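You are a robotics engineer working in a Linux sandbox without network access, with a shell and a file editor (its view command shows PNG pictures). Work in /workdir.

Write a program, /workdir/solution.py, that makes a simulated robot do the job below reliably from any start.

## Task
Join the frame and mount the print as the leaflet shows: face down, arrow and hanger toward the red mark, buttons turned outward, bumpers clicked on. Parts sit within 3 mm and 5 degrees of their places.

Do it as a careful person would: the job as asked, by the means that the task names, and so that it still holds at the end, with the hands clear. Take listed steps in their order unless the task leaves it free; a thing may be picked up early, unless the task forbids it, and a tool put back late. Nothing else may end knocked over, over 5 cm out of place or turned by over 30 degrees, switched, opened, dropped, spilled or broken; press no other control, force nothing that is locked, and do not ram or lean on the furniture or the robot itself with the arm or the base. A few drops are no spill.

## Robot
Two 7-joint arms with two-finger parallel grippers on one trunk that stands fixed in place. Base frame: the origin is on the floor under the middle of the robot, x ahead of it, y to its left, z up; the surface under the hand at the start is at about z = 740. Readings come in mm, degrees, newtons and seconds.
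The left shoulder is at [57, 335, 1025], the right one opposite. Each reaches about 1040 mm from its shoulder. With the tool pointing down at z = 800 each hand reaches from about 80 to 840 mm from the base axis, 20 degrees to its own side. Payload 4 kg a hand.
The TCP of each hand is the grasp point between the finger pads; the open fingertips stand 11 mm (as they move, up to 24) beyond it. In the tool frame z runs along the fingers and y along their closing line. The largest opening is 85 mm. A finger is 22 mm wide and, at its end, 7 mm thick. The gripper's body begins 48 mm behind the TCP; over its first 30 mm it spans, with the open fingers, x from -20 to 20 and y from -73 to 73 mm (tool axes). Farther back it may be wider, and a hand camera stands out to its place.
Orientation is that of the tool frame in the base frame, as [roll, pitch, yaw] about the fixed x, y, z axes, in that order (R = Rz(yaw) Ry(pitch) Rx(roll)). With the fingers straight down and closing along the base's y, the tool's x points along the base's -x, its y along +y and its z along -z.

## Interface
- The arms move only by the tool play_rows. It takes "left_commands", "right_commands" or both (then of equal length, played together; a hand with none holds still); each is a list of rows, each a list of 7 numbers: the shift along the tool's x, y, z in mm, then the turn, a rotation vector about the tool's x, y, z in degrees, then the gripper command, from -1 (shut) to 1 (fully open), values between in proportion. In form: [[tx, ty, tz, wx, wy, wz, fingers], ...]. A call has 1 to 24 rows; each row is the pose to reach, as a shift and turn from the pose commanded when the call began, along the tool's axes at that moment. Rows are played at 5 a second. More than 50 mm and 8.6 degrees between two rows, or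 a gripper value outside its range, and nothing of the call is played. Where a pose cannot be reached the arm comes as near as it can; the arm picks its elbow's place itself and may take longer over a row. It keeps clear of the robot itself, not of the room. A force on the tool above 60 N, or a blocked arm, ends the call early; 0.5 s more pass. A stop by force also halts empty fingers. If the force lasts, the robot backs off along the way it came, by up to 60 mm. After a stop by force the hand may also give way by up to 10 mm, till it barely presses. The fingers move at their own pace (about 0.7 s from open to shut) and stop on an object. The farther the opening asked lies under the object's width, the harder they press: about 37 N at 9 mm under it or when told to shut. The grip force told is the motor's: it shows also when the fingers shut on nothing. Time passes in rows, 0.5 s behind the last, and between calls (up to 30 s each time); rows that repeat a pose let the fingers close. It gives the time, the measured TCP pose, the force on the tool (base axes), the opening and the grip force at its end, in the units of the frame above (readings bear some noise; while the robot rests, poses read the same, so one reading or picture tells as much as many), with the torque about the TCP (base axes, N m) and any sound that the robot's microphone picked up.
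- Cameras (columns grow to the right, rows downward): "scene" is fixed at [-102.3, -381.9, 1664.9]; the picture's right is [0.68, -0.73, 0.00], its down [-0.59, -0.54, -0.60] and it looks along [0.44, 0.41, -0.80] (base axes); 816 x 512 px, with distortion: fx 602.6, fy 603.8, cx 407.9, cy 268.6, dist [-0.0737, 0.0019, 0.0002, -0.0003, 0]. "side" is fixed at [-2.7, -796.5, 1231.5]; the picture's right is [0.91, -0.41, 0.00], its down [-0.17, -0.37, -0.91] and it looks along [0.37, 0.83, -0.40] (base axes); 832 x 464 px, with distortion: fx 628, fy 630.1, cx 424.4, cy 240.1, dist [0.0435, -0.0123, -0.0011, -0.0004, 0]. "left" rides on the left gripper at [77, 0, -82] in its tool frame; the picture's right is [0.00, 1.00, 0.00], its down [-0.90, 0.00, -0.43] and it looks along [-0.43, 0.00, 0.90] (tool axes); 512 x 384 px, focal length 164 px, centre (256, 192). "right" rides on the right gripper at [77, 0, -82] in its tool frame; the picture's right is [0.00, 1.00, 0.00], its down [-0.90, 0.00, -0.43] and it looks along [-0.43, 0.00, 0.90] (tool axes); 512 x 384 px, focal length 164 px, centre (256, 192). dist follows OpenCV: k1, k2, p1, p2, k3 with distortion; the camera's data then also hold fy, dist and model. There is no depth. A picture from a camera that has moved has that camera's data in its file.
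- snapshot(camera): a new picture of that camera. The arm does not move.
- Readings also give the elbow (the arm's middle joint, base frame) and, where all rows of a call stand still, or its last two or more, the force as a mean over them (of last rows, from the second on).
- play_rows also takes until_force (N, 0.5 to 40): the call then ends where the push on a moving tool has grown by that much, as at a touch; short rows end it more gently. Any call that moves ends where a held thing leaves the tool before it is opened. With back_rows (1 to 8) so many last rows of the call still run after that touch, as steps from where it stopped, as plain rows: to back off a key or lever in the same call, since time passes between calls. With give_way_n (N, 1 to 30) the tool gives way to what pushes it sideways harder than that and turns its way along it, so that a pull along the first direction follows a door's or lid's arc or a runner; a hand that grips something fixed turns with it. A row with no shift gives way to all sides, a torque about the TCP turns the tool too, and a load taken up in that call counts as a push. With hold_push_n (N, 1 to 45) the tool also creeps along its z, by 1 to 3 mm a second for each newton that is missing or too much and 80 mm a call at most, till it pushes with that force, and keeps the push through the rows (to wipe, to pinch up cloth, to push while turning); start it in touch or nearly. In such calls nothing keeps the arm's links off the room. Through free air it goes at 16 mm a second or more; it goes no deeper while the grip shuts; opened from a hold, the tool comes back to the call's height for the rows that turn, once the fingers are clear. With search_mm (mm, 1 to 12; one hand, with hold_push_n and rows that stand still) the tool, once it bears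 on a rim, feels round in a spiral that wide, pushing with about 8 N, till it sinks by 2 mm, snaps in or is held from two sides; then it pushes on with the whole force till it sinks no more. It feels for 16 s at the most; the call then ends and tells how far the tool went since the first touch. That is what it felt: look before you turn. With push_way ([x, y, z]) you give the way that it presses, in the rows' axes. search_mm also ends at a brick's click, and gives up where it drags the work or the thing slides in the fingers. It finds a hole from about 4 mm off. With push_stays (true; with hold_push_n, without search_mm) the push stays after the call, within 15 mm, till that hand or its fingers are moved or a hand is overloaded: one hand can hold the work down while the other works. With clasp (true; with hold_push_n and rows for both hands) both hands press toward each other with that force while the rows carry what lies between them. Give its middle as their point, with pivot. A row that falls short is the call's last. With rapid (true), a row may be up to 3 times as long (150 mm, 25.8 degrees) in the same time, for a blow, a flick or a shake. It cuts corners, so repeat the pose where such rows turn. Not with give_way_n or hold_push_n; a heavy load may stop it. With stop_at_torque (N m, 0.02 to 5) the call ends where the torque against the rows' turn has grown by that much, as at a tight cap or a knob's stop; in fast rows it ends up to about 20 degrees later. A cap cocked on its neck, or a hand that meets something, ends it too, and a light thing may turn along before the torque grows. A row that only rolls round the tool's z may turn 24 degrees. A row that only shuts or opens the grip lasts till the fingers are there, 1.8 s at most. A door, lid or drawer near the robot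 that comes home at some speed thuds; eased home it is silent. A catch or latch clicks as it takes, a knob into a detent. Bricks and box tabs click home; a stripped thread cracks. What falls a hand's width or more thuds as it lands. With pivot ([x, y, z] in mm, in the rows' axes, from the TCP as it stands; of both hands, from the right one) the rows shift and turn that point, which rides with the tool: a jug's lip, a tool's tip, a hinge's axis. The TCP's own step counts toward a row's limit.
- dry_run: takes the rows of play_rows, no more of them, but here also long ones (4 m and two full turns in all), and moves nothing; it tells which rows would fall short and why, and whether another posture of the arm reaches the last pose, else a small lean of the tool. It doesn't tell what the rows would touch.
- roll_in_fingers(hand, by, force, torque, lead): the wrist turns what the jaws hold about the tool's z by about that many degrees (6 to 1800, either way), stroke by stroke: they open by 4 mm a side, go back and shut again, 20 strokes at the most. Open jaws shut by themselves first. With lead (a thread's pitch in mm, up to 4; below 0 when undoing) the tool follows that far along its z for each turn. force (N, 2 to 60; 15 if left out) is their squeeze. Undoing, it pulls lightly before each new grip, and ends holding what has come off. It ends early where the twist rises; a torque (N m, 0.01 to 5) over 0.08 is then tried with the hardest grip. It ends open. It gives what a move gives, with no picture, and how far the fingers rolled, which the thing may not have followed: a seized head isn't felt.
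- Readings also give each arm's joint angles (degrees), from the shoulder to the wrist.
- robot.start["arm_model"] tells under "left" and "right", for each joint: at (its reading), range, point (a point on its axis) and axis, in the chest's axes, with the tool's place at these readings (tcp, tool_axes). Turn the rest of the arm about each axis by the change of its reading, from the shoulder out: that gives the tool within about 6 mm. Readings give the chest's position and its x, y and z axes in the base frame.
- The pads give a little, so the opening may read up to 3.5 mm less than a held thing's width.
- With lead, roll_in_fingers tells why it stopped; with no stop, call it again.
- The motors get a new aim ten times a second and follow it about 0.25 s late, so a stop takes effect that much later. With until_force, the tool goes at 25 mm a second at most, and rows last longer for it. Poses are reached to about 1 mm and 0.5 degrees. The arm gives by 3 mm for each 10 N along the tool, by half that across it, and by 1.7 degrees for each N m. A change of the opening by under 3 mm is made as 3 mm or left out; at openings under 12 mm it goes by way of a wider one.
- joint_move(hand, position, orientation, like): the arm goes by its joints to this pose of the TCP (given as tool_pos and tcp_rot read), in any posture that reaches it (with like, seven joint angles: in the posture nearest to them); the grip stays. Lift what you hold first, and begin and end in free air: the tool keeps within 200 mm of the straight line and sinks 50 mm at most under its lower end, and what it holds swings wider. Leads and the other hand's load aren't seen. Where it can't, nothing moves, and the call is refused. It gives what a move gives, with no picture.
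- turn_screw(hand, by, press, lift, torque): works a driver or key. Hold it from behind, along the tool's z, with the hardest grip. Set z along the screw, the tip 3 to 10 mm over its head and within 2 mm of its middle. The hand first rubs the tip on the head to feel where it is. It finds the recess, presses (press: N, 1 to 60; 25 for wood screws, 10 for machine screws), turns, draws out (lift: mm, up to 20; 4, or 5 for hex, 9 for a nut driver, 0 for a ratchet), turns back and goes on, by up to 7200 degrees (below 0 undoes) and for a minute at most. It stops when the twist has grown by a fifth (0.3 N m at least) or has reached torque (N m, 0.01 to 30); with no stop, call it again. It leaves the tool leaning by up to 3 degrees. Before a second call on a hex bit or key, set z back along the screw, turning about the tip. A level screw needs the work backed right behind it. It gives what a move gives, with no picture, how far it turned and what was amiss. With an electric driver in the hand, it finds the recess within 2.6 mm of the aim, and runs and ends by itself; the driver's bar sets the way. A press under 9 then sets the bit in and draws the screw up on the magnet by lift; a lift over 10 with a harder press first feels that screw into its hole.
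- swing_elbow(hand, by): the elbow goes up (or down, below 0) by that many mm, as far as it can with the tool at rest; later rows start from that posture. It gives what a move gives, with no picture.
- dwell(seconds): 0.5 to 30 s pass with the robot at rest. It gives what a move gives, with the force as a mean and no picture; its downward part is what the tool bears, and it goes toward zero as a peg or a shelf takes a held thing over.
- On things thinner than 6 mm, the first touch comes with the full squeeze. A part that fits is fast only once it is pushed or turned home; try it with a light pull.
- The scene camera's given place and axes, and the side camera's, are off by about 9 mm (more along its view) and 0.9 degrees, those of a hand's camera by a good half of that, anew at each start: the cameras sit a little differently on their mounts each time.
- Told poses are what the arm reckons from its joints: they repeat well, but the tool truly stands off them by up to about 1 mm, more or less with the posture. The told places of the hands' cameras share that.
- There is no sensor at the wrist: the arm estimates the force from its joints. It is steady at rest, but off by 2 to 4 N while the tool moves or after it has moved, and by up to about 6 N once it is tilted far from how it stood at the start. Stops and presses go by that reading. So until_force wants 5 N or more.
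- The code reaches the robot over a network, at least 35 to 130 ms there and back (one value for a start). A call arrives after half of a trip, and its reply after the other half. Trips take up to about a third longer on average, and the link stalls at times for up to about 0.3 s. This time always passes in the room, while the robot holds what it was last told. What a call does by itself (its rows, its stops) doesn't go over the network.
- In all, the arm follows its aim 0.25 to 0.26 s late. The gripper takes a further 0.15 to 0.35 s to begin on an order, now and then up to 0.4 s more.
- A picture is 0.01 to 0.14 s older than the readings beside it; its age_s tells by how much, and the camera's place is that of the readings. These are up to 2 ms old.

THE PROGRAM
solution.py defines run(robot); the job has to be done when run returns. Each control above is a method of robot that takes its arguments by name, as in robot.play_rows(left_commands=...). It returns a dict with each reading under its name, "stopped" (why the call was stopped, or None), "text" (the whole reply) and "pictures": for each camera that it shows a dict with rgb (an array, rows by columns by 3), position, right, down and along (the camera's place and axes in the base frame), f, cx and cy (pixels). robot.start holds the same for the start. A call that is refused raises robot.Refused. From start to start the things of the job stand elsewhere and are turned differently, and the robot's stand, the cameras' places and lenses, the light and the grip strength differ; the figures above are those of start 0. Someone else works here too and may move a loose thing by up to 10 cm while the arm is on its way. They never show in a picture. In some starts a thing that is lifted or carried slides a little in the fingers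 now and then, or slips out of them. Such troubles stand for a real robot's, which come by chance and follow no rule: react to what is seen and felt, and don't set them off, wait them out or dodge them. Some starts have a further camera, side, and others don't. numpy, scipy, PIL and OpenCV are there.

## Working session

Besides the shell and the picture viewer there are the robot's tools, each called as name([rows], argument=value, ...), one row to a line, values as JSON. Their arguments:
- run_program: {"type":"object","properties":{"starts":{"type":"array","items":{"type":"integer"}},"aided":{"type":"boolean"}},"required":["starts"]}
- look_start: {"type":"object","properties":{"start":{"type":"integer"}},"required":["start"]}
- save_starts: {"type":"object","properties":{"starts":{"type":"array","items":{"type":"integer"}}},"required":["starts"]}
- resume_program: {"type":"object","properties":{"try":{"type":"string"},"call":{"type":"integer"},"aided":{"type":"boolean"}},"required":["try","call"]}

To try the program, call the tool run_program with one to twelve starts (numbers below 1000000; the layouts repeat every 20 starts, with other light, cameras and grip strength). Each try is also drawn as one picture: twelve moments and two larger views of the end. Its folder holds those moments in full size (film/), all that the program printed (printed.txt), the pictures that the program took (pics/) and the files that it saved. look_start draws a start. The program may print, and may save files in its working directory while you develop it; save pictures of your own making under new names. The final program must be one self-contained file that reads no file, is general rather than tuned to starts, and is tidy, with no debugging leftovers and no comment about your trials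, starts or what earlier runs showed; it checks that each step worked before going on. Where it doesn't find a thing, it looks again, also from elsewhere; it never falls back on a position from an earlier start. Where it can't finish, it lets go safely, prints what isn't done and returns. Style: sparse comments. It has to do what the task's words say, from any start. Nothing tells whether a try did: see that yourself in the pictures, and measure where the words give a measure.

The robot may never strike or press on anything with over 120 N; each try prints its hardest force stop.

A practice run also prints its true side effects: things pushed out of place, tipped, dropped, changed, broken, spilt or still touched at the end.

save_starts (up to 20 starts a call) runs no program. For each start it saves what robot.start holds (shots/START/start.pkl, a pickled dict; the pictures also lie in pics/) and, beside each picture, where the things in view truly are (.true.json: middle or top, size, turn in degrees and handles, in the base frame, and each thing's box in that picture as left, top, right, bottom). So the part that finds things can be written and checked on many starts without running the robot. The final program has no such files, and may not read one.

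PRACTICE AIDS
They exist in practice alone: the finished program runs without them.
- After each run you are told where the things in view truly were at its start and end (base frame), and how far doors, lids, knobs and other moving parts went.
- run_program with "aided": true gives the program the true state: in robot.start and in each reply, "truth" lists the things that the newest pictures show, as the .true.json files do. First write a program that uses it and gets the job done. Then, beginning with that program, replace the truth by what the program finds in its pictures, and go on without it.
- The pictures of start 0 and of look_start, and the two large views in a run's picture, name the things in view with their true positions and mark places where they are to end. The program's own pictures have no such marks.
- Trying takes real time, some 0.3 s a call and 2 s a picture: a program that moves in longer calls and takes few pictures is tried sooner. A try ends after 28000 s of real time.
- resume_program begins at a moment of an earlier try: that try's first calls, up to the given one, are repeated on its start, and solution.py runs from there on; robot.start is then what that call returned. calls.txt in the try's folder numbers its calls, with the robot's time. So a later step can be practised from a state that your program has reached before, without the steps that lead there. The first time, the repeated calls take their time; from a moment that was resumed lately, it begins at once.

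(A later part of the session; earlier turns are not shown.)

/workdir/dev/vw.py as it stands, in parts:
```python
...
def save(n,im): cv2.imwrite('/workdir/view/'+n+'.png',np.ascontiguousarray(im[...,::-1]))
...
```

run_program(starts=[148,149,150,151,152,153,154,155,176,157,158,159], aided=false)

```text
start 148: the program ran to its end; ended at 1206 s after 812 calls; force stops 0; side effects: none; picture: runs/077_start148/film.png
truly, at the start (base frame, mm): long moulding middle [565.0, -150.0, 761.0], turned -90.0 degrees; long moulding middle [405.0, -150.0, 761.0], turned -90.0 degrees; short moulding middle [486.0, -156.0, 761.0], turned 77.0 degrees; short moulding middle [314.0, -216.0, 761.0], turned 105.0 degrees; butterfly key middle [323.0, 254.0, 758.0], turned 88.0 degrees; butterfly key middle [375.0, 308.0, 758.0], turned -27.0 degrees; butterfly key middle [335.0, 56.0, 758.0], turned -3.0 degrees; butterfly key middle [309.0, 210.0, 758.0], turned -163.0 degrees; acrylic sheet middle [302.0, 445.0, 817.0], turned -90.0 degrees; large window mount middle [388.0, 445.0, 817.0], turned -90.0 degrees; river print middle [473.0, 445.0, 817.0], turned 90.0 degrees; buttoned back middle [558.0, 445.0, 817.0], turned -90.0 degrees; wall bumper middle [343.0, -9.0, 757.0], turned 177.0 degrees; wall bumper middle [328.0, 88.0, 757.0], turned -87.0 degrees; upper right frame button middle [554.0, 403.0, 871.0], turned to -0.0 degrees (shut 90.0, open 0.0); upper left frame button middle [554.0, 483.0, 871.0], turned to -0.0 degrees (shut 90.0, open 0.0)
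truly, at the end (base frame, mm): long moulding middle [391.0, 151.0, 771.0], turned -90.0 degrees; long moulding middle [545.0, 151.0, 771.0], turned 90.0 degrees; short moulding middle [468.0, 48.0, 771.0], turned 0.0 degrees; short moulding middle [468.0, 253.0, 771.0], turned -180.0 degrees; butterfly key middle [387.0, 45.0, 775.0], turned 135.0 degrees; butterfly key middle [549.0, 257.0, 775.0], turned -46.0 degrees; butterfly key middle [387.0, 256.0, 775.0], turned 45.0 degrees; butterfly key middle [549.0, 44.0, 775.0], turned -134.0 degrees; river print middle [468.0, 151.0, 771.0], turned -90.0 degrees; buttoned back middle [468.0, 150.0, 776.0], turned -90.0 degrees; wall bumper middle [429.0, 218.0, 780.0], turned 132.0 degrees; wall bumper middle [430.0, 82.0, 780.0], turned -131.0 degrees; left frame button middle [467.0, 231.0, 779.0], turned to 90.0 degrees (shut 90.0, open 0.0); lower left frame button middle [412.0, 190.0, 779.0], turned to 90.0 degrees (shut 90.0, open 0.0); upper left frame button middle [523.0, 191.0, 779.0], turned to 90.0 degrees (shut 90.0, open 0.0); joining jig middle [468.0, 151.0, 761.0], turned -90.0 degrees
truly, parts that move: upper right frame button turns from 90 (shut) to 0 (open) degrees: -0 at the start, -0 to 90 on the way, 90 at the end; upper left frame button turns from 90 (shut) to 0 (open) degrees: -0 at the start, -0 to 90 on the way, 90 at the end; right frame button turns from 90 (shut) to 0 (open) degrees: 0 at the start, 0 to 90 on the way, 90 at the end; left frame button turns from 90 (shut) to 0 (open) degrees: 0 at the start, 0 to 90 on the way, 90 at the end; lower right frame button turns from 90 (shut) to 0 (open) degrees: 0 at the start, 0 to 90 on the way, 90 at the end; lower left frame button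 turns from 90 (shut) to 0 (open) degrees: 0 at the start, 0 to 90 on the way, 90 at the end

start 149: the program ran to its end; ended at 1206 s after 795 calls; force stops 0; side effects: none; picture: runs/077_start149/film.png
truly, at the start (base frame, mm): long moulding middle [527.0, -314.0, 761.0], turned -85.0 degrees; long moulding middle [355.0, -250.0, 761.0], turned -90.0 degrees; short moulding middle [402.0, -298.0, 761.0], turned -90.0 degrees; short moulding middle [275.0, -250.0, 761.0], turned -90.0 degrees; butterfly key middle [265.0, 146.0, 758.0], turned 31.0 degrees; butterfly key middle [286.0, 111.0, 758.0], turned 103.0 degrees; butterfly key middle [282.0, -28.0, 758.0], turned -7.0 degrees; butterfly key middle [285.0, 47.0, 758.0], turned -70.0 degrees; acrylic sheet middle [252.0, 345.0, 817.0], turned -90.0 degrees; large window mount middle [338.0, 345.0, 817.0], turned -90.0 degrees; river print middle [423.0, 345.0, 817.0], turned 90.0 degrees; buttoned back middle [507.0, 345.0, 817.0], turned -90.0 degrees; wall bumper middle [263.0, -102.0, 757.0], turned 172.0 degrees; wall bumper middle [252.0, 25.0, 757.0], turned -90.0 degrees; upper right frame button middle [504.0, 303.0, 871.0], turned to -0.0 degrees (shut 90.0, open 0.0); right frame button middle [505.0, 266.0, 815.0], turned to 0.0 degrees (shut 90.0, open 0.0)
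truly, at the end (base frame, mm): long moulding middle [495.0, 50.0, 771.0], turned 90.0 degrees; long moulding middle [341.0, 50.0, 771.0], turned -90.0 degrees; short moulding middle [418.0, 152.0, 771.0], turned -180.0 degrees; short moulding middle [418.0, -52.0, 771.0], turned 0.0 degrees; butterfly key middle [499.0, -56.0, 775.0], turned 44.0 degrees; butterfly key middle [337.0, 156.0, 775.0], turned 46.0 degrees; butterfly key middle [499.0, 157.0, 775.0], turned -44.0 degrees; butterfly key middle [337.0, -56.0, 775.0], turned -45.0 degrees; acrylic sheet middle [417.0, 51.0, 768.0], turned -90.0 degrees; large window mount middle [418.0, 51.0, 770.0], turned -90.0 degrees; river print middle [417.0, 51.0, 771.0], turned -90.0 degrees; buttoned back middle [419.0, 50.0, 776.0], turned -90.0 degrees; wall bumper middle [381.0, 118.0, 780.0], turned 130.0 degrees; wall bumper middle [381.0, -18.0, 780.0], turned -134.0 degrees; baby t-shirt middle [685.0, 421.0, 775.0], its own corners (two of the hem, then the upper outer ends) [[717.0, 443.0, 745.0], [735.0, 374.0, 745.0], [724.0, 359.0, 745.0], [621.0, 469.0, 745.0]], the middle of its top edge [682.0, 377.0, 782.0], 22% lying open; card tray middle [685.0, 420.0, 767.0], turned 90.0 degrees
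truly, parts that move: upper right frame button turns from 90 (shut) to 0 (open) degrees: -0 at the start, -0 to 90 on the way, 90 at the end; right frame button turns from 90 (shut) to 0 (open) degrees: 0 at the start, 0 to 90 on the way, 90 at the end; upper left frame button turns from 90 (shut) to 0 (open) degrees: -0 at the start, -0 to 90 on the way, 90 at the end; lower right frame button turns from 90 (shut) to 0 (open) degrees: 0 at the start, 0 to 90 on the way, 90 at the end; lower left frame button turns from 90 (shut) to 0 (open) degrees: 0 at the start, 0 to 90 on the way, 90 at the end; left frame button turns from 90 (shut) to 0 (open) degrees: 0 at the start, 0 to 90 on the way, 90 at the end

start 150: the program ran to its end; ended at 1242 s after 891 calls; force stops 0; side effects: none; picture: runs/077_start150/film.png
truly, at the start (base frame, mm): long moulding middle [594.0, -180.0, 761.0], turned 86.0 degrees; long moulding middle [405.0, -150.0, 761.0], turned -90.0 degrees; short moulding middle [485.0, -150.0, 761.0], turned -90.0 degrees; short moulding middle [331.0, -211.0, 761.0], turned 106.0 degrees; butterfly key middle [306.0, 308.0, 758.0], turned 91.0 degrees; butterfly key middle [318.0, 215.0, 758.0], turned -155.0 degrees; butterfly key middle [420.0, -5.0, 758.0], turned 4.0 degrees; butterfly key middle [318.0, 50.0, 758.0], turned 35.0 degrees; acrylic sheet middle [302.0, 445.0, 817.0], turned -90.0 degrees; large window mount middle [388.0, 445.0, 817.0], turned -90.0 degrees; river print middle [473.0, 445.0, 817.0], turned 90.0 degrees; buttoned back middle [558.0, 445.0, 817.0], turned -90.0 degrees; wall bumper middle [431.0, 304.0, 757.0], turned 112.0 degrees; wall bumper middle [332.0, 102.0, 757.0],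 turned -13.0 degrees; upper right frame button middle [554.0, 403.0, 871.0], turned to -0.0 degrees (shut 90.0, open 0.0); right frame button middle [555.0, 366.0, 815.0], turned to 0.0 degrees (shut 90.0, open 0.0)
truly, at the end (base frame, mm): long moulding middle [545.0, 150.0, 771.0], turned 90.0 degrees; long moulding middle [391.0, 149.0, 771.0], turned -90.0 degrees; short moulding middle [468.0, 47.0, 771.0], turned 0.0 degrees; short moulding middle [468.0, 252.0, 771.0], turned -180.0 degrees; butterfly key middle [387.0, 43.0, 775.0], turned 138.0 degrees; butterfly key middle [387.0, 255.0, 775.0], turned -134.0 degrees; butterfly key middle [549.0, 43.0, 775.0], turned 45.0 degrees; butterfly key middle [549.0, 256.0, 775.0], turned -46.0 degrees; acrylic sheet middle [468.0, 150.0, 768.0], turned -90.0 degrees; large window mount middle [468.0, 150.0, 770.0], turned -90.0 degrees; river print middle [468.0, 150.0, 771.0], turned -90.0 degrees; buttoned back middle [467.0, 149.0, 776.0], turned -90.0 degrees; wall bumper middle [429.0, 217.0, 780.0], turned 112.0 degrees; wall bumper middle [430.0, 81.0, 780.0], turned -70.0 degrees; left frame button middle [467.0, 230.0, 779.0], turned to 90.0 degrees (shut 90.0, open 0.0); lower left frame button middle [411.0, 188.0, 779.0], turned to 90.0 degrees (shut 90.0, open 0.0)
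truly, parts that move: upper right frame button turns from 90 (shut) to 0 (open) degrees: -0 at the start, -0 to 90 on the way, 90 at the end; right frame button turns from 90 (shut) to 0 (open) degrees: 0 at the start, 0 to 90 on the way, 90 at the end; upper left frame button turns from 90 (shut) to 0 (open) degrees: -0 at the start, -0 to 90 on the way, 90 at the end; lower right frame button turns from 90 (shut) to 0 (open) degrees: 0 at the start, 0 to 90 on the way, 90 at the end; lower left frame button turns from 90 (shut) to 0 (open) degrees: 0 at the start, 0 to 90 on the way, 90 at the end; left frame button turns from 90 (shut) to 0 (open) degrees: 0 at the start, 0 to 90 on the way, 90 at the end

start 151: the program ran to its end; ended at 1255 s after 889 calls; force stops 0; side effects: none; picture: runs/077_start151/film.png
truly, at the start (base frame, mm): long moulding middle [515.0, -250.0, 761.0], turned -90.0 degrees; long moulding middle [355.0, -250.0, 761.0], turned -90.0 degrees; short moulding middle [435.0, -250.0, 761.0], turned -90.0 degrees; short moulding middle [250.0, -316.0, 761.0], turned -56.0 degrees; butterfly key middle [426.0, -105.0, 758.0], turned 38.0 degrees; butterfly key middle [279.0, 206.0, 758.0], turned -174.0 degrees; butterfly key middle [277.0, 71.0, 758.0], turned 27.0 degrees; butterfly key middle [256.0, -108.0, 758.0], turned 174.0 degrees; acrylic sheet middle [252.0, 345.0, 817.0], turned -90.0 degrees; large window mount middle [338.0, 345.0, 817.0], turned -90.0 degrees; river print middle [423.0, 345.0, 817.0], turned 90.0 degrees; buttoned back middle [507.0, 345.0, 817.0], turned -90.0 degrees; wall bumper middle [284.0, 151.0, 757.0], turned 9.0 degrees; wall bumper middle [287.0, 7.0, 757.0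], turned -49.0 degrees; upper right frame button middle [504.0, 303.0, 871.0], turned to -0.0 degrees (shut 90.0, open 0.0); right frame button middle [505.0, 266.0, 815.0], turned to 0.0 degrees (shut 90.0, open 0.0)
truly, at the end (base frame, mm): long moulding middle [340.0, 50.0, 771.0], turned -90.0 degrees; long moulding middle [495.0, 50.0, 771.0], turned 90.0 degrees; short moulding middle [418.0, 152.0, 771.0], turned -180.0 degrees; short moulding middle [418.0, -53.0, 771.0], turned 0.0 degrees; butterfly key middle [337.0, 156.0, 775.0], turned 45.0 degrees; butterfly key middle [499.0, -56.0, 775.0], turned -134.0 degrees; butterfly key middle [337.0, -56.0, 775.0], turned -44.0 degrees; butterfly key middle [500.0, 156.0, 775.0], turned 135.0 degrees; acrylic sheet middle [418.0, 51.0, 768.0], turned -90.0 degrees; large window mount middle [417.0, 51.0, 770.0], turned -90.0 degrees; river print middle [417.0, 50.0, 771.0], turned -90.0 degrees; buttoned back middle [419.0, 49.0, 776.0], turned -90.0 degrees; wall bumper middle [381.0, -20.0, 780.0], turned -6.0 degrees; wall bumper middle [381.0, 116.0, 780.0], turned -61.0 degrees; baby t-shirt middle [685.0, 421.0, 775.0], its own corners (two of the hem, then the upper outer ends) [[717.0, 443.0, 745.0], [735.0, 374.0, 745.0], [724.0, 359.0, 745.0], [621.0, 469.0, 745.0]], the middle of its top edge [682.0, 377.0, 782.0], 22% lying open; card tray middle [685.0, 420.0, 767.0], turned 90.0 degrees
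truly, parts that move: upper right frame button turns from 90 (shut) to 0 (open) degrees: -0 at the start, -0 to 90 on the way, 90 at the end; right frame button turns from 90 (shut) to 0 (open) degrees: 0 at the start, 0 to 90 on the way, 90 at the end; upper left frame button turns from 90 (shut) to 0 (open) degrees: -0 at the start, -0 to 90 on the way, 90 at the end; lower right frame button turns from 90 (shut) to 0 (open) degrees: 0 at the start, 0 to 90 on the way, 90 at the end; lower left frame button turns from 90 (shut) to 0 (open) degrees: 0 at the start, 0 to 90 on the way, 90 at the end; left frame button turns from 90 (shut) to 0 (open) degrees: 0 at the start, 0 to 90 on the way, 90 at the end

start 152: the program ran to its end; ended at 1196 s after 868 calls; force stops 0; side effects: none; picture: runs/077_start152/film.png
truly, at the start (base frame, mm): long moulding middle [565.0, -200.0, 761.0], turned -90.0 degrees; long moulding middle [414.0, -183.0, 761.0], turned -84.0 degrees; short moulding middle [485.0, -200.0, 761.0], turned -90.0 degrees; short moulding middle [299.0, -192.0, 761.0], turned 115.0 degrees; butterfly key middle [306.0, 259.0, 758.0], turned 139.0 degrees; butterfly key middle [330.0, 131.0, 758.0], turned 63.0 degrees; butterfly key middle [302.0, 20.0, 758.0], turned -90.0 degrees; butterfly key middle [306.0, -55.0, 758.0], turned -102.0 degrees; acrylic sheet middle [302.0, 395.0, 817.0], turned -90.0 degrees; large window mount middle [388.0, 395.0, 817.0], turned -90.0 degrees; river print middle [473.0, 395.0, 817.0], turned 90.0 degrees; buttoned back middle [558.0, 395.0, 817.0], turned -90.0 degrees; wall bumper middle [397.0, 255.0, 757.0], turned -63.0 degrees; wall bumper middle [327.0, 100.0, 757.0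], turned -179.0 degrees; upper right frame button middle [554.0, 353.0, 871.0], turned to -0.0 degrees (shut 90.0, open 0.0); upper left frame button middle [554.0, 433.0, 871.0], turned to -0.0 degrees (shut 90.0, open 0.0)
truly, at the end (base frame, mm): long moulding middle [391.0, 99.0, 771.0], turned -90.0 degrees; long moulding middle [545.0, 99.0, 771.0], turned 90.0 degrees; short moulding middle [469.0, 202.0, 771.0], turned -180.0 degrees; short moulding middle [469.0, -3.0, 771.0], turned 0.0 degrees; butterfly key middle [387.0, -7.0, 775.0], turned 136.0 degrees; butterfly key middle [549.0, -7.0, 775.0], turned 45.0 degrees; butterfly key middle [549.0, 205.0, 775.0], turned -45.0 degrees; butterfly key middle [387.0, 205.0, 775.0], turned -136.0 degrees; acrylic sheet middle [468.0, 100.0, 768.0], turned -90.0 degrees; large window mount middle [468.0, 100.0, 770.0], turned -90.0 degrees; river print middle [468.0, 100.0, 771.0], turned -90.0 degrees; buttoned back middle [468.0, 99.0, 776.0], turned -89.0 degrees; wall bumper middle [430.0, 166.0, 780.0], turned -47.0 degrees; wall bumper middle [431.0, 30.0, 780.0], turned 138.0 degrees; left frame button middle [467.0, 179.0, 779.0], turned to 90.0 degrees (shut 90.0, open 0.0); lower left frame button middle [412.0, 138.0, 779.0], turned to 90.0 degrees (shut 90.0, open 0.0)
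truly, parts that move: upper right frame button turns from 90 (shut) to 0 (open) degrees: -0 at the start, -0 to 90 on the way, 90 at the end; upper left frame button turns from 90 (shut) to 0 (open) degrees: -0 at the start, -0 to 90 on the way, 90 at the end; right frame button turns from 90 (shut) to 0 (open) degrees: 0 at the start, 0 to 90 on the way, 90 at the end; lower right frame button turns from 90 (shut) to 0 (open) degrees: 0 at the start, 0 to 90 on the way, 90 at the end; lower left frame button turns from 90 (shut) to 0 (open) degrees: 0 at the start, 0 to 90 on the way, 90 at the end; left frame button turns from 90 (shut) to 0 (open) degrees: 0 at the start, 0 to 90 on the way, 90 at the end

start 153: the program ran to its end; ended at 1316 s after 933 calls; force stops 0; side effects: none; picture: runs/077_start153/film.png
truly, at the start (base frame, mm): long moulding middle [568.0, -217.0, 761.0], turned -93.0 degrees; long moulding middle [396.0, -224.0, 761.0], turned 89.0 degrees; short moulding middle [507.0, -240.0, 761.0], turned -90.0 degrees; short moulding middle [288.0, -239.0, 761.0], turned 121.0 degrees; butterfly key middle [332.0, 139.0, 758.0], turned -167.0 degrees; butterfly key middle [332.0, -73.0, 758.0], turned 155.0 degrees; butterfly key middle [431.0, 209.0, 758.0], turned -141.0 degrees; butterfly key middle [302.0, -80.0, 758.0], turned -90.0 degrees; acrylic sheet middle [302.0, 345.0, 817.0], turned -90.0 degrees; large window mount middle [388.0, 345.0, 817.0], turned -90.0 degrees; river print middle [473.0, 345.0, 817.0], turned 90.0 degrees; buttoned back middle [558.0, 345.0, 817.0], turned -90.0 degrees; wall bumper middle [509.0, 204.0, 757.0], turned 12.0 degrees; wall bumper middle [334.0, 1.0, 757.0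], turned 88.0 degrees; upper right frame button middle [554.0, 303.0, 871.0], turned to -0.0 degrees (shut 90.0, open 0.0); upper left frame button middle [554.0, 383.0, 871.0], turned to -0.0 degrees (shut 90.0, open 0.0)
truly, at the end (base frame, mm): long moulding middle [390.0, 50.0, 771.0], turned -90.0 degrees; long moulding middle [545.0, 50.0, 771.0], turned 90.0 degrees; short moulding middle [468.0, 152.0, 771.0], turned -180.0 degrees; short moulding middle [468.0, -52.0, 771.0], turned 0.0 degrees; butterfly key middle [549.0, -57.0, 775.0], turned -135.0 degrees; butterfly key middle [387.0, 156.0, 775.0], turned -135.0 degrees; butterfly key middle [387.0, -56.0, 775.0], turned 135.0 degrees; butterfly key middle [549.0, 156.0, 775.0], turned -46.0 degrees; acrylic sheet middle [468.0, 51.0, 768.0], turned -90.0 degrees; large window mount middle [467.0, 51.0, 770.0], turned -90.0 degrees; river print middle [467.0, 51.0, 771.0], turned -90.0 degrees; buttoned back middle [469.0, 50.0, 776.0], turned -90.0 degrees; wall bumper middle [431.0, 118.0, 780.0], turned -68.0 degrees; wall bumper middle [431.0, -18.0, 780.0], turned 58.0 degrees; left frame button middle [469.0, 130.0, 779.0], turned to 90.0 degrees (shut 90.0, open 0.0); baby t-shirt middle [735.0, 420.0, 775.0], its own corners (two of the hem, then the upper outer ends) [[767.0, 443.0, 745.0], [785.0, 373.0, 745.0], [774.0, 359.0, 745.0], [671.0, 469.0, 745.0]], the middle of its top edge [732.0, 377.0, 782.0], 22% lying open
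truly, parts that move: upper right frame button turns from 90 (shut) to 0 (open) degrees: -0 at the start, -0 to 90 on the way, 90 at the end; upper left frame button turns from 90 (shut) to 0 (open) degrees: -0 at the start, -0 to 90 on the way, 90 at the end; right frame button turns from 90 (shut) to 0 (open) degrees: 0 at the start, 0 to 90 on the way, 90 at the end; lower right frame button turns from 90 (shut) to 0 (open) degrees: 0 at the start, 0 to 90 on the way, 90 at the end; lower left frame button turns from 90 (shut) to 0 (open) degrees: 0 at the start, 0 to 90 on the way, 90 at the end; left frame button turns from 90 (shut) to 0 (open) degrees: 0 at the start, 0 to 90 on the way, 90 at the end

start 154: the program ran to its end; ended at 1232 s after 825 calls; force stops 0; side effects: none; picture: runs/077_start154/film.png
truly, at the start (base frame, mm): long moulding middle [565.0, -300.0, 761.0], turned -90.0 degrees; long moulding middle [405.0, -300.0, 761.0], turned -90.0 degrees; short moulding middle [485.0, -300.0, 761.0], turned -90.0 degrees; short moulding middle [325.0, -300.0, 761.0], turned -90.0 degrees; butterfly key middle [336.0, 125.0, 758.0], turned -20.0 degrees; butterfly key middle [302.0, 80.0, 758.0], turned -90.0 degrees; butterfly key middle [331.0, -97.0, 758.0], turned 14.0 degrees; butterfly key middle [302.0, -130.0, 758.0], turned -90.0 degrees; acrylic sheet middle [302.0, 295.0, 817.0], turned -90.0 degrees; large window mount middle [388.0, 295.0, 817.0], turned -90.0 degrees; river print middle [473.0, 295.0, 817.0], turned 90.0 degrees; buttoned back middle [557.0, 295.0, 817.0], turned -90.0 degrees; wall bumper middle [311.0, 38.0, 757.0], turned 92.0 degrees; wall bumper middle [319.0, -8.0, 757.0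], turned 92.0 degrees; upper right frame button middle [554.0, 253.0, 871.0], turned to -0.0 degrees (shut 90.0, open 0.0); right frame button middle [555.0, 216.0, 815.0], turned to 0.0 degrees (shut 90.0, open 0.0)
truly, at the end (base frame, mm): long moulding middle [391.0, 1.0, 771.0], turned -90.0 degrees; long moulding middle [545.0, 1.0, 771.0], turned 90.0 degrees; short moulding middle [468.0, 103.0, 771.0], turned -180.0 degrees; short moulding middle [468.0, -101.0, 771.0], turned 0.0 degrees; butterfly key middle [549.0, -104.0, 775.0], turned 45.0 degrees; butterfly key middle [387.0, -105.0, 775.0], turned -45.0 degrees; butterfly key middle [387.0, 107.0, 775.0], turned 44.0 degrees; butterfly key middle [549.0, 107.0, 775.0], turned -43.0 degrees; acrylic sheet middle [467.0, 2.0, 768.0], turned -90.0 degrees; large window mount middle [467.0, 2.0, 770.0], turned -90.0 degrees; river print middle [467.0, 1.0, 771.0], turned -90.0 degrees; buttoned back middle [468.0, 0.0, 776.0], turned -89.0 degrees; wall bumper middle [431.0, -68.0, 780.0], turned 47.0 degrees; wall bumper middle [430.0, 68.0, 780.0], turned 47.0 degrees; baby t-shirt middle [735.0, 371.0, 775.0], its own corners (two of the hem, then the upper outer ends) [[767.0, 393.0, 745.0], [785.0, 324.0, 745.0], [774.0, 309.0, 745.0], [671.0, 419.0, 745.0]], the middle of its top edge [732.0, 327.0, 782.0], 22% lying open; card tray middle [735.0, 370.0, 767.0], turned 90.0 degrees
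truly, parts that move: upper right frame button turns from 90 (shut) to 0 (open) degrees: -0 at the start, -0 to 90 on the way, 90 at the end; right frame button turns from 90 (shut) to 0 (open) degrees: 0 at the start, 0 to 90 on the way, 90 at the end; upper left frame button turns from 90 (shut) to 0 (open) degrees: -0 at the start, -0 to 90 on the way, 90 at the end; left frame button turns from 90 (shut) to 0 (open) degrees: 0 at the start, 0 to 90 on the way, 90 at the end; lower right frame button turns from 90 (shut) to 0 (open) degrees: 0 at the start, 0 to 90 on the way, 90 at the end; lower left frame button turns from 90 (shut) to 0 (open) degrees: 0 at the start, 0 to 90 on the way, 90 at the end

start 155: the program ran to its end; ended at 1311 s after 921 calls; force stops 0; side effects: none; picture: runs/077_start155/film.png
truly, at the start (base frame, mm): long moulding middle [569.0, -258.0, 760.0], turned 77.0 degrees; long moulding middle [355.0, -200.0, 761.0], turned -90.0 degrees; short moulding middle [408.0, -148.0, 761.0], turned 91.0 degrees; short moulding middle [269.0, -289.0, 761.0], turned 65.0 degrees; butterfly key middle [331.0, 259.0, 758.0], turned 0.0 degrees; butterfly key middle [279.0, 186.0, 758.0], turned -25.0 degrees; butterfly key middle [268.0, 16.0, 758.0], turned 50.0 degrees; butterfly key middle [550.0, 13.0, 758.0], turned 10.0 degrees; acrylic sheet middle [252.0, 395.0, 817.0], turned -90.0 degrees; large window mount middle [338.0, 395.0, 817.0], turned -90.0 degrees; river print middle [423.0, 395.0, 817.0], turned 90.0 degrees; buttoned back middle [508.0, 395.0, 817.0], turned -90.0 degrees; wall bumper middle [260.0, 155.0, 757.0], turned 27.0 degrees; wall bumper middle [264.0, 91.0, 757.0], turned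 163.0 degrees; upper right frame button middle [504.0, 353.0, 871.0], turned to -0.0 degrees (shut 90.0, open 0.0); right frame button middle [505.0, 316.0, 815.0], turned to -0.0 degrees (shut 90.0, open 0.0)
truly, at the end (base frame, mm): long moulding middle [341.0, 100.0, 771.0], turned -90.0 degrees; long moulding middle [495.0, 100.0, 771.0], turned 90.0 degrees; short moulding middle [418.0, 202.0, 771.0], turned 180.0 degrees; short moulding middle [418.0, -2.0, 771.0], turned 0.0 degrees; butterfly key middle [337.0, 206.0, 775.0], turned 45.0 degrees; butterfly key middle [499.0, -6.0, 775.0], turned 45.0 degrees; butterfly key middle [499.0, 206.0, 775.0], turned 135.0 degrees; butterfly key middle [337.0, -6.0, 775.0], turned 136.0 degrees; acrylic sheet middle [418.0, 101.0, 768.0], turned -90.0 degrees; large window mount middle [418.0, 101.0, 770.0], turned -90.0 degrees; river print middle [418.0, 101.0, 771.0], turned -90.0 degrees; buttoned back middle [418.0, 100.0, 776.0], turned -90.0 degrees; wall bumper middle [381.0, 32.0, 780.0], turned -15.0 degrees; wall bumper middle [380.0, 168.0, 780.0], turned 119.0 degrees; left frame button middle [418.0, 181.0, 779.0], turned to 90.0 degrees (shut 90.0, open 0.0); baby t-shirt middle [685.0, 470.0, 775.0], its own corners (two of the hem, then the upper outer ends) [[717.0, 493.0, 745.0], [735.0, 423.0, 745.0], [724.0, 409.0, 745.0], [621.0, 519.0, 745.0]], the middle of its top edge [682.0, 427.0, 782.0], 22% lying open
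truly, parts that move: upper right frame button turns from 90 (shut) to 0 (open) degrees: -0 at the start, -0 to 90 on the way, 90 at the end; right frame button turns from 90 (shut) to 0 (open) degrees: -0 at the start, -0 to 90 on the way, 90 at the end; upper left frame button turns from 90 (shut) to 0 (open) degrees: -0 at the start, -0 to 90 on the way, 90 at the end; lower right frame button turns from 90 (shut) to 0 (open) degrees: 0 at the start, 0 to 90 on the way, 90 at the end; lower left frame button turns from 90 (shut) to 0 (open) degrees: 0 at the start, 0 to 90 on the way, 90 at the end; left frame button turns from 90 (shut) to 0 (open) degrees: 0 at the start, 0 to 90 on the way, 90 at the end

start 176: the program ran to its end; ended at 1266 s after 890 calls; force stops 0; side effects: none; picture: runs/077_start176/film.png
truly, at the start (base frame, mm): long moulding middle [565.0, -250.0, 761.0], turned -90.0 degrees; long moulding middle [408.0, -286.0, 761.0], turned 93.0 degrees; short moulding middle [485.0, -319.0, 761.0], turned 104.0 degrees; short moulding middle [287.0, -254.0, 761.0], turned 119.0 degrees; butterfly key middle [310.0, 163.0, 758.0], turned -91.0 degrees; butterfly key middle [310.0, 200.0, 758.0], turned 90.0 degrees; butterfly key middle [328.0, -25.0, 758.0], turned 65.0 degrees; butterfly key middle [302.0, -80.0, 758.0], turned -90.0 degrees; acrylic sheet middle [302.0, 345.0, 817.0], turned -90.0 degrees; large window mount middle [388.0, 345.0, 817.0], turned -90.0 degrees; river print middle [473.0, 345.0, 817.0], turned 90.0 degrees; buttoned back middle [558.0, 345.0, 817.0], turned -90.0 degrees; wall bumper middle [312.0, 73.0, 757.0], turned -110.0 degrees; wall bumper middle [302.0, 25.0, 757.0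], turned -90.0 degrees; upper right frame button middle [554.0, 303.0, 871.0], turned to -0.0 degrees (shut 90.0, open 0.0); right frame button middle [555.0, 266.0, 815.0], turned to -0.0 degrees (shut 90.0, open 0.0)
truly, at the end (base frame, mm): long moulding middle [390.0, 50.0, 771.0], turned -90.0 degrees; long moulding middle [545.0, 50.0, 771.0], turned 90.0 degrees; short moulding middle [467.0, 152.0, 771.0], turned -180.0 degrees; short moulding middle [468.0, -53.0, 771.0], turned 0.0 degrees; butterfly key middle [549.0, -56.0, 775.0], turned -135.0 degrees; butterfly key middle [387.0, -56.0, 775.0], turned 137.0 degrees; butterfly key middle [386.0, 156.0, 775.0], turned 46.0 degrees; butterfly key middle [549.0, 156.0, 775.0], turned -44.0 degrees; acrylic sheet middle [467.0, 51.0, 768.0], turned -90.0 degrees; large window mount middle [467.0, 51.0, 770.0], turned -90.0 degrees; river print middle [468.0, 51.0, 771.0], turned -90.0 degrees; buttoned back middle [468.0, 50.0, 776.0], turned -90.0 degrees; wall bumper middle [430.0, 118.0, 780.0], turned -155.0 degrees; wall bumper middle [431.0, -18.0, 780.0], turned -132.0 degrees; left frame button middle [468.0, 131.0, 779.0], turned to 90.0 degrees (shut 90.0, open 0.0); baby t-shirt middle [735.0, 420.0, 775.0], its own corners (two of the hem, then the upper outer ends) [[767.0, 443.0, 745.0], [785.0, 373.0, 745.0], [774.0, 359.0, 745.0], [671.0, 469.0, 745.0]], the middle of its top edge [732.0, 377.0, 782.0], 22% lying open
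truly, parts that move: upper right frame button turns from 90 (shut) to 0 (open) degrees: -0 at the start, -0 to 90 on the way, 90 at the end; right frame button turns from 90 (shut) to 0 (open) degrees: -0 at the start, -0 to 90 on the way, 90 at the end; upper left frame button turns from 90 (shut) to 0 (open) degrees: -0 at the start, -0 to 90 on the way, 90 at the end; lower right frame button turns from 90 (shut) to 0 (open) degrees: 0 at the start, 0 to 90 on the way, 90 at the end; lower left frame button turns from 90 (shut) to 0 (open) degrees: 0 at the start, 0 to 90 on the way, 90 at the end; left frame button turns from 90 (shut) to 0 (open) degrees: 0 at the start, 0 to 90 on the way, 90 at the end

start 157: the program ran to its end; ended at 1146 s after 827 calls; force stops 0; side effects: none; picture: runs/077_start157/film.png
truly, at the start (base frame, mm): long moulding middle [583.0, -296.0, 761.0], turned 97.0 degrees; long moulding middle [405.0, -250.0, 761.0], turned -90.0 degrees; short moulding middle [485.0, -250.0, 761.0], turned -90.0 degrees; short moulding middle [287.0, -275.0, 761.0], turned 126.0 degrees; butterfly key middle [302.0, 180.0, 758.0], turned -90.0 degrees; butterfly key middle [302.0, 130.0, 758.0], turned -90.0 degrees; butterfly key middle [330.0, 168.0, 758.0], turned 102.0 degrees; butterfly key middle [327.0, -109.0, 758.0], turned 85.0 degrees; acrylic sheet middle [302.0, 345.0, 817.0], turned -90.0 degrees; large window mount middle [388.0, 345.0, 817.0], turned -90.0 degrees; river print middle [473.0, 345.0, 817.0], turned 90.0 degrees; buttoned back middle [557.0, 345.0, 817.0], turned -90.0 degrees; wall bumper middle [406.0, -105.0, 757.0], turned -77.0 degrees; wall bumper middle [337.0, -66.0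, 757.0], turned 57.0 degrees; upper right frame button middle [554.0, 303.0, 871.0], turned to -0.0 degrees (shut 90.0, open 0.0); right frame button middle [555.0, 266.0, 815.0], turned to 0.0 degrees (shut 90.0, open 0.0)
truly, at the end (base frame, mm): long moulding middle [545.0, 51.0, 771.0], turned 90.0 degrees; long moulding middle [391.0, 51.0, 771.0], turned -90.0 degrees; short moulding middle [468.0, 153.0, 771.0], turned 180.0 degrees; short moulding middle [468.0, -52.0, 771.0], turned 0.0 degrees; butterfly key middle [387.0, -56.0, 775.0], turned -45.0 degrees; butterfly key middle [549.0, 156.0, 775.0], turned -46.0 degrees; butterfly key middle [549.0, -56.0, 775.0], turned 45.0 degrees; butterfly key middle [387.0, 156.0, 775.0], turned 45.0 degrees; acrylic sheet middle [468.0, 52.0, 768.0], turned -90.0 degrees; large window mount middle [468.0, 51.0, 770.0], turned -90.0 degrees; river print middle [469.0, 51.0, 771.0], turned -90.0 degrees; buttoned back middle [468.0, 51.0, 776.0], turned -90.0 degrees; wall bumper middle [430.0, -17.0, 780.0], turned -93.0 degrees; wall bumper middle [430.0, 119.0, 780.0], turned 49.0 degrees; left frame button middle [468.0, 132.0, 779.0], turned to 90.0 degrees (shut 90.0, open 0.0); baby t-shirt middle [735.0, 421.0, 775.0], its own corners (two of the hem, then the upper outer ends) [[767.0, 443.0, 745.0], [785.0, 374.0, 745.0], [774.0, 359.0, 745.0], [671.0, 469.0, 745.0]], the middle of its top edge [732.0, 377.0, 782.0], 22% lying open
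truly, parts that move: upper right frame button turns from 90 (shut) to 0 (open) degrees: -0 at the start, -0 to 90 on the way, 90 at the end; right frame button turns from 90 (shut) to 0 (open) degrees: 0 at the start, 0 to 90 on the way, 90 at the end; upper left frame button turns from 90 (shut) to 0 (open) degrees: -0 at the start, -0 to 90 on the way, 90 at the end; lower right frame button turns from 90 (shut) to 0 (open) degrees: 0 at the start, 0 to 90 on the way, 90 at the end; lower left frame button turns from 90 (shut) to 0 (open) degrees: 0 at the start, 0 to 90 on the way, 90 at the end; left frame button turns from 90 (shut) to 0 (open) degrees: 0 at the start, 0 to 90 on the way, 90 at the end

start 158: the program ran to its end; ended at 1159 s after 808 calls; force stops 0; side effects: none; picture: runs/077_start158/film.png
truly, at the start (base frame, mm): long moulding middle [565.0, -300.0, 761.0], turned -90.0 degrees; long moulding middle [405.0, -300.0, 761.0], turned -90.0 degrees; short moulding middle [477.0, -263.0, 761.0], turned 79.0 degrees; short moulding middle [325.0, -300.0, 761.0], turned -90.0 degrees; butterfly key middle [302.0, 130.0, 758.0], turned -90.0 degrees; butterfly key middle [316.0, -93.0, 758.0], turned 71.0 degrees; butterfly key middle [353.0, -160.0, 758.0], turned 82.0 degrees; butterfly key middle [333.0, 62.0, 758.0], turned 41.0 degrees; acrylic sheet middle [302.0, 295.0, 817.0], turned -90.0 degrees; large window mount middle [388.0, 295.0, 817.0], turned -90.0 degrees; river print middle [473.0, 295.0, 817.0], turned 90.0 degrees; buttoned back middle [557.0, 295.0, 817.0], turned -90.0 degrees; wall bumper middle [535.0, 154.0, 757.0], turned 175.0 degrees; wall bumper middle [302.0, -25.0, 757.0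], turned -90.0 degrees; upper right frame button middle [554.0, 253.0, 871.0], turned to -0.0 degrees (shut 90.0, open 0.0); right frame button middle [555.0, 216.0, 815.0], turned to 0.0 degrees (shut 90.0, open 0.0)
truly, at the end (base frame, mm): long moulding middle [545.0, 1.0, 771.0], turned 90.0 degrees; long moulding middle [390.0, 1.0, 771.0], turned -90.0 degrees; short moulding middle [468.0, 103.0, 771.0], turned 180.0 degrees; short moulding middle [467.0, -101.0, 771.0], turned 0.0 degrees; butterfly key middle [549.0, 107.0, 775.0], turned -45.0 degrees; butterfly key middle [386.0, -105.0, 775.0], turned 135.0 degrees; butterfly key middle [549.0, -105.0, 775.0], turned 45.0 degrees; butterfly key middle [387.0, 107.0, 775.0], turned 45.0 degrees; large window mount middle [467.0, 2.0, 770.0], turned -90.0 degrees; river print middle [467.0, 1.0, 771.0], turned -90.0 degrees; buttoned back middle [468.0, 0.0, 776.0], turned -90.0 degrees; wall bumper middle [429.0, 68.0, 780.0], turned 163.0 degrees; wall bumper middle [430.0, -68.0, 780.0], turned -132.0 degrees; baby t-shirt middle [735.0, 371.0, 775.0], its own corners (two of the hem, then the upper outer ends) [[767.0, 393.0, 745.0], [785.0, 324.0, 745.0], [774.0, 309.0, 745.0], [671.0, 419.0, 745.0]], the middle of its top edge [732.0, 327.0, 782.0], 22% lying open
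truly, parts that move: upper right frame button turns from 90 (shut) to 0 (open) degrees: -0 at the start, -0 to 90 on the way, 90 at the end; right frame button turns from 90 (shut) to 0 (open) degrees: 0 at the start, 0 to 90 on the way, 90 at the end; upper left frame button turns from 90 (shut) to 0 (open) degrees: -0 at the start, -0 to 90 on the way, 90 at the end; left frame button turns from 90 (shut) to 0 (open) degrees: 0 at the start, 0 to 90 on the way, 90 at the end; lower right frame button turns from 90 (shut) to 0 (open) degrees: 0 at the start, 0 to 90 on the way, 90 at the end; lower left frame button turns from 90 (shut) to 0 (open) degrees: 0 at the start, 0 to 90 on the way, 90 at the end

start 159: the program ran to its end; ended at 1464 s after 962 calls; force stops 0; side effects: none; picture: runs/077_start159/film.png
truly, at the start (base frame, mm): long moulding middle [565.0, -250.0, 761.0], turned -90.0 degrees; long moulding middle [384.0, -308.0, 761.0], turned -85.0 degrees; short moulding middle [497.0, -275.0, 761.0], turned 79.0 degrees; short moulding middle [325.0, -250.0, 761.0], turned -90.0 degrees; butterfly key middle [332.0, 171.0, 758.0], turned 86.0 degrees; butterfly key middle [307.0, 179.0, 758.0], turned -93.0 degrees; butterfly key middle [333.0, 97.0, 758.0], turned 108.0 degrees; butterfly key middle [328.0, -39.0, 758.0], turned -81.0 degrees; acrylic sheet middle [302.0, 345.0, 817.0], turned -90.0 degrees; large window mount middle [388.0, 345.0, 817.0], turned -90.0 degrees; river print middle [473.0, 345.0, 817.0], turned 90.0 degrees; buttoned back middle [557.0, 345.0, 817.0], turned -90.0 degrees; wall bumper middle [302.0, 75.0, 757.0], turned -90.0 degrees; wall bumper middle [575.0, 207.0, 757.0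], turned -29.0 degrees; upper right frame button middle [554.0, 303.0, 871.0], turned to -0.0 degrees (shut 90.0, open 0.0); right frame button middle [555.0, 266.0, 815.0], turned to -0.0 degrees (shut 90.0, open 0.0)
truly, at the end (base frame, mm): long moulding middle [391.0, 50.0, 771.0], turned -90.0 degrees; long moulding middle [545.0, 50.0, 771.0], turned 90.0 degrees; short moulding middle [468.0, 153.0, 771.0], turned -180.0 degrees; short moulding middle [469.0, -52.0, 771.0], turned 0.0 degrees; butterfly key middle [387.0, -55.0, 775.0], turned -44.0 degrees; butterfly key middle [387.0, 156.0, 775.0], turned 45.0 degrees; butterfly key middle [549.0, 156.0, 775.0], turned -45.0 degrees; large window mount middle [468.0, 51.0, 770.0], turned -90.0 degrees; river print middle [469.0, 52.0, 771.0], turned -90.0 degrees; buttoned back middle [469.0, 51.0, 776.0], turned -90.0 degrees; wall bumper middle [431.0, -17.0, 780.0], turned -135.0 degrees; wall bumper middle [431.0, 119.0, 780.0], turned -113.0 degrees; left frame button middle [469.0, 132.0, 779.0], turned to 90.0 degrees (shut 90.0, open 0.0); baby t-shirt middle [735.0, 421.0, 775.0], its own corners (two of the hem, then the upper outer ends) [[767.0, 443.0, 745.0], [785.0, 374.0, 745.0], [774.0, 359.0, 745.0], [671.0, 469.0, 745.0]], the middle of its top edge [732.0, 377.0, 782.0], 22% lying open; card tray middle [735.0, 420.0, 767.0], turned 90.0 degrees; lower left frame button middle [413.0, 91.0, 779.0], turned to 90.0 degrees (shut 90.0, open 0.0)
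truly, parts that move: upper right frame button turns from 90 (shut) to 0 (open) degrees: -0 at the start, -0 to 90 on the way, 90 at the end; right frame button turns from 90 (shut) to 0 (open) degrees: -0 at the start, -0 to 90 on the way, 90 at the end; upper left frame button turns from 90 (shut) to 0 (open) degrees: -0 at the start, -0 to 90 on the way, 90 at the end; lower right frame button turns from 90 (shut) to 0 (open) degrees: 0 at the start, 0 to 90 on the way, 90 at the end; lower left frame button turns from 90 (shut) to 0 (open) degrees: 0 at the start, 0 to 90 on the way, 90 at the end; left frame button turns from 90 (shut) to 0 (open) degrees: 0 at the start, 0 to 90 on the way, 90 at the end
```

```bash
cd /workdir && md5sum solution.py runs/077_start159/solution.py; cat runs/077_*/printed.txt | wc -c; ls runs/077_start159/pics | grep png | tail -22 | tr '\n' ' '; python3 - <<'E'
from PIL import Image, ImageDraw
import glob
ds=sorted(glob.glob('runs/077_start*'))
W=Image.new('RGB',(4*440,3*360))
for i,d in enumerate(ds):
    im=Image.open(sorted(glob.glob(d+'/film/*.png'))[-1]).convert('RGB').crop((190,100,454,316)).resize((440,360),Image.BICUBIC)
    ImageDraw.Draw(im).text((4,4),d[-3:],fill='red'); W.paste(im,(440*(i%4),360*(i//4)))
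W.save('view/ends2.png')
fs=sorted(glob.glob('runs/077_start159/pics/*.png'),key=lambda f:int(f.split('/')[-1].split('_')[0]))[-24::2]
W=Image.new('RGB',(4*448,3*336))
for i,f in enumerate(fs):
    im=Image.open(f).convert('RGB').resize((448,336)); ImageDraw.Draw(im).text((4,4),f.split('/')[-1],fill='yellow'); W.paste(im,(448*(i%4),336*(i//4)))
W.save('view/p159.png')
E
```

```text
b6c327a0644fd8992d72b2266daa4c8d  solution.py
b6c327a0644fd8992d72b2266daa4c8d  runs/077_start159/solution.py
0
829_right.png 834_right.png 845_right.png 850_right.png 861_right.png 867_right.png 878_right.png 883_right.png 896_right.png 901_right.png 914_right.png 918_right.png 921_right.png 925_right.png 929_right.png 937_right.png 960_right.png 964_right.png 970_left.png 976_right.png 992_right.png 996_right.png 
```

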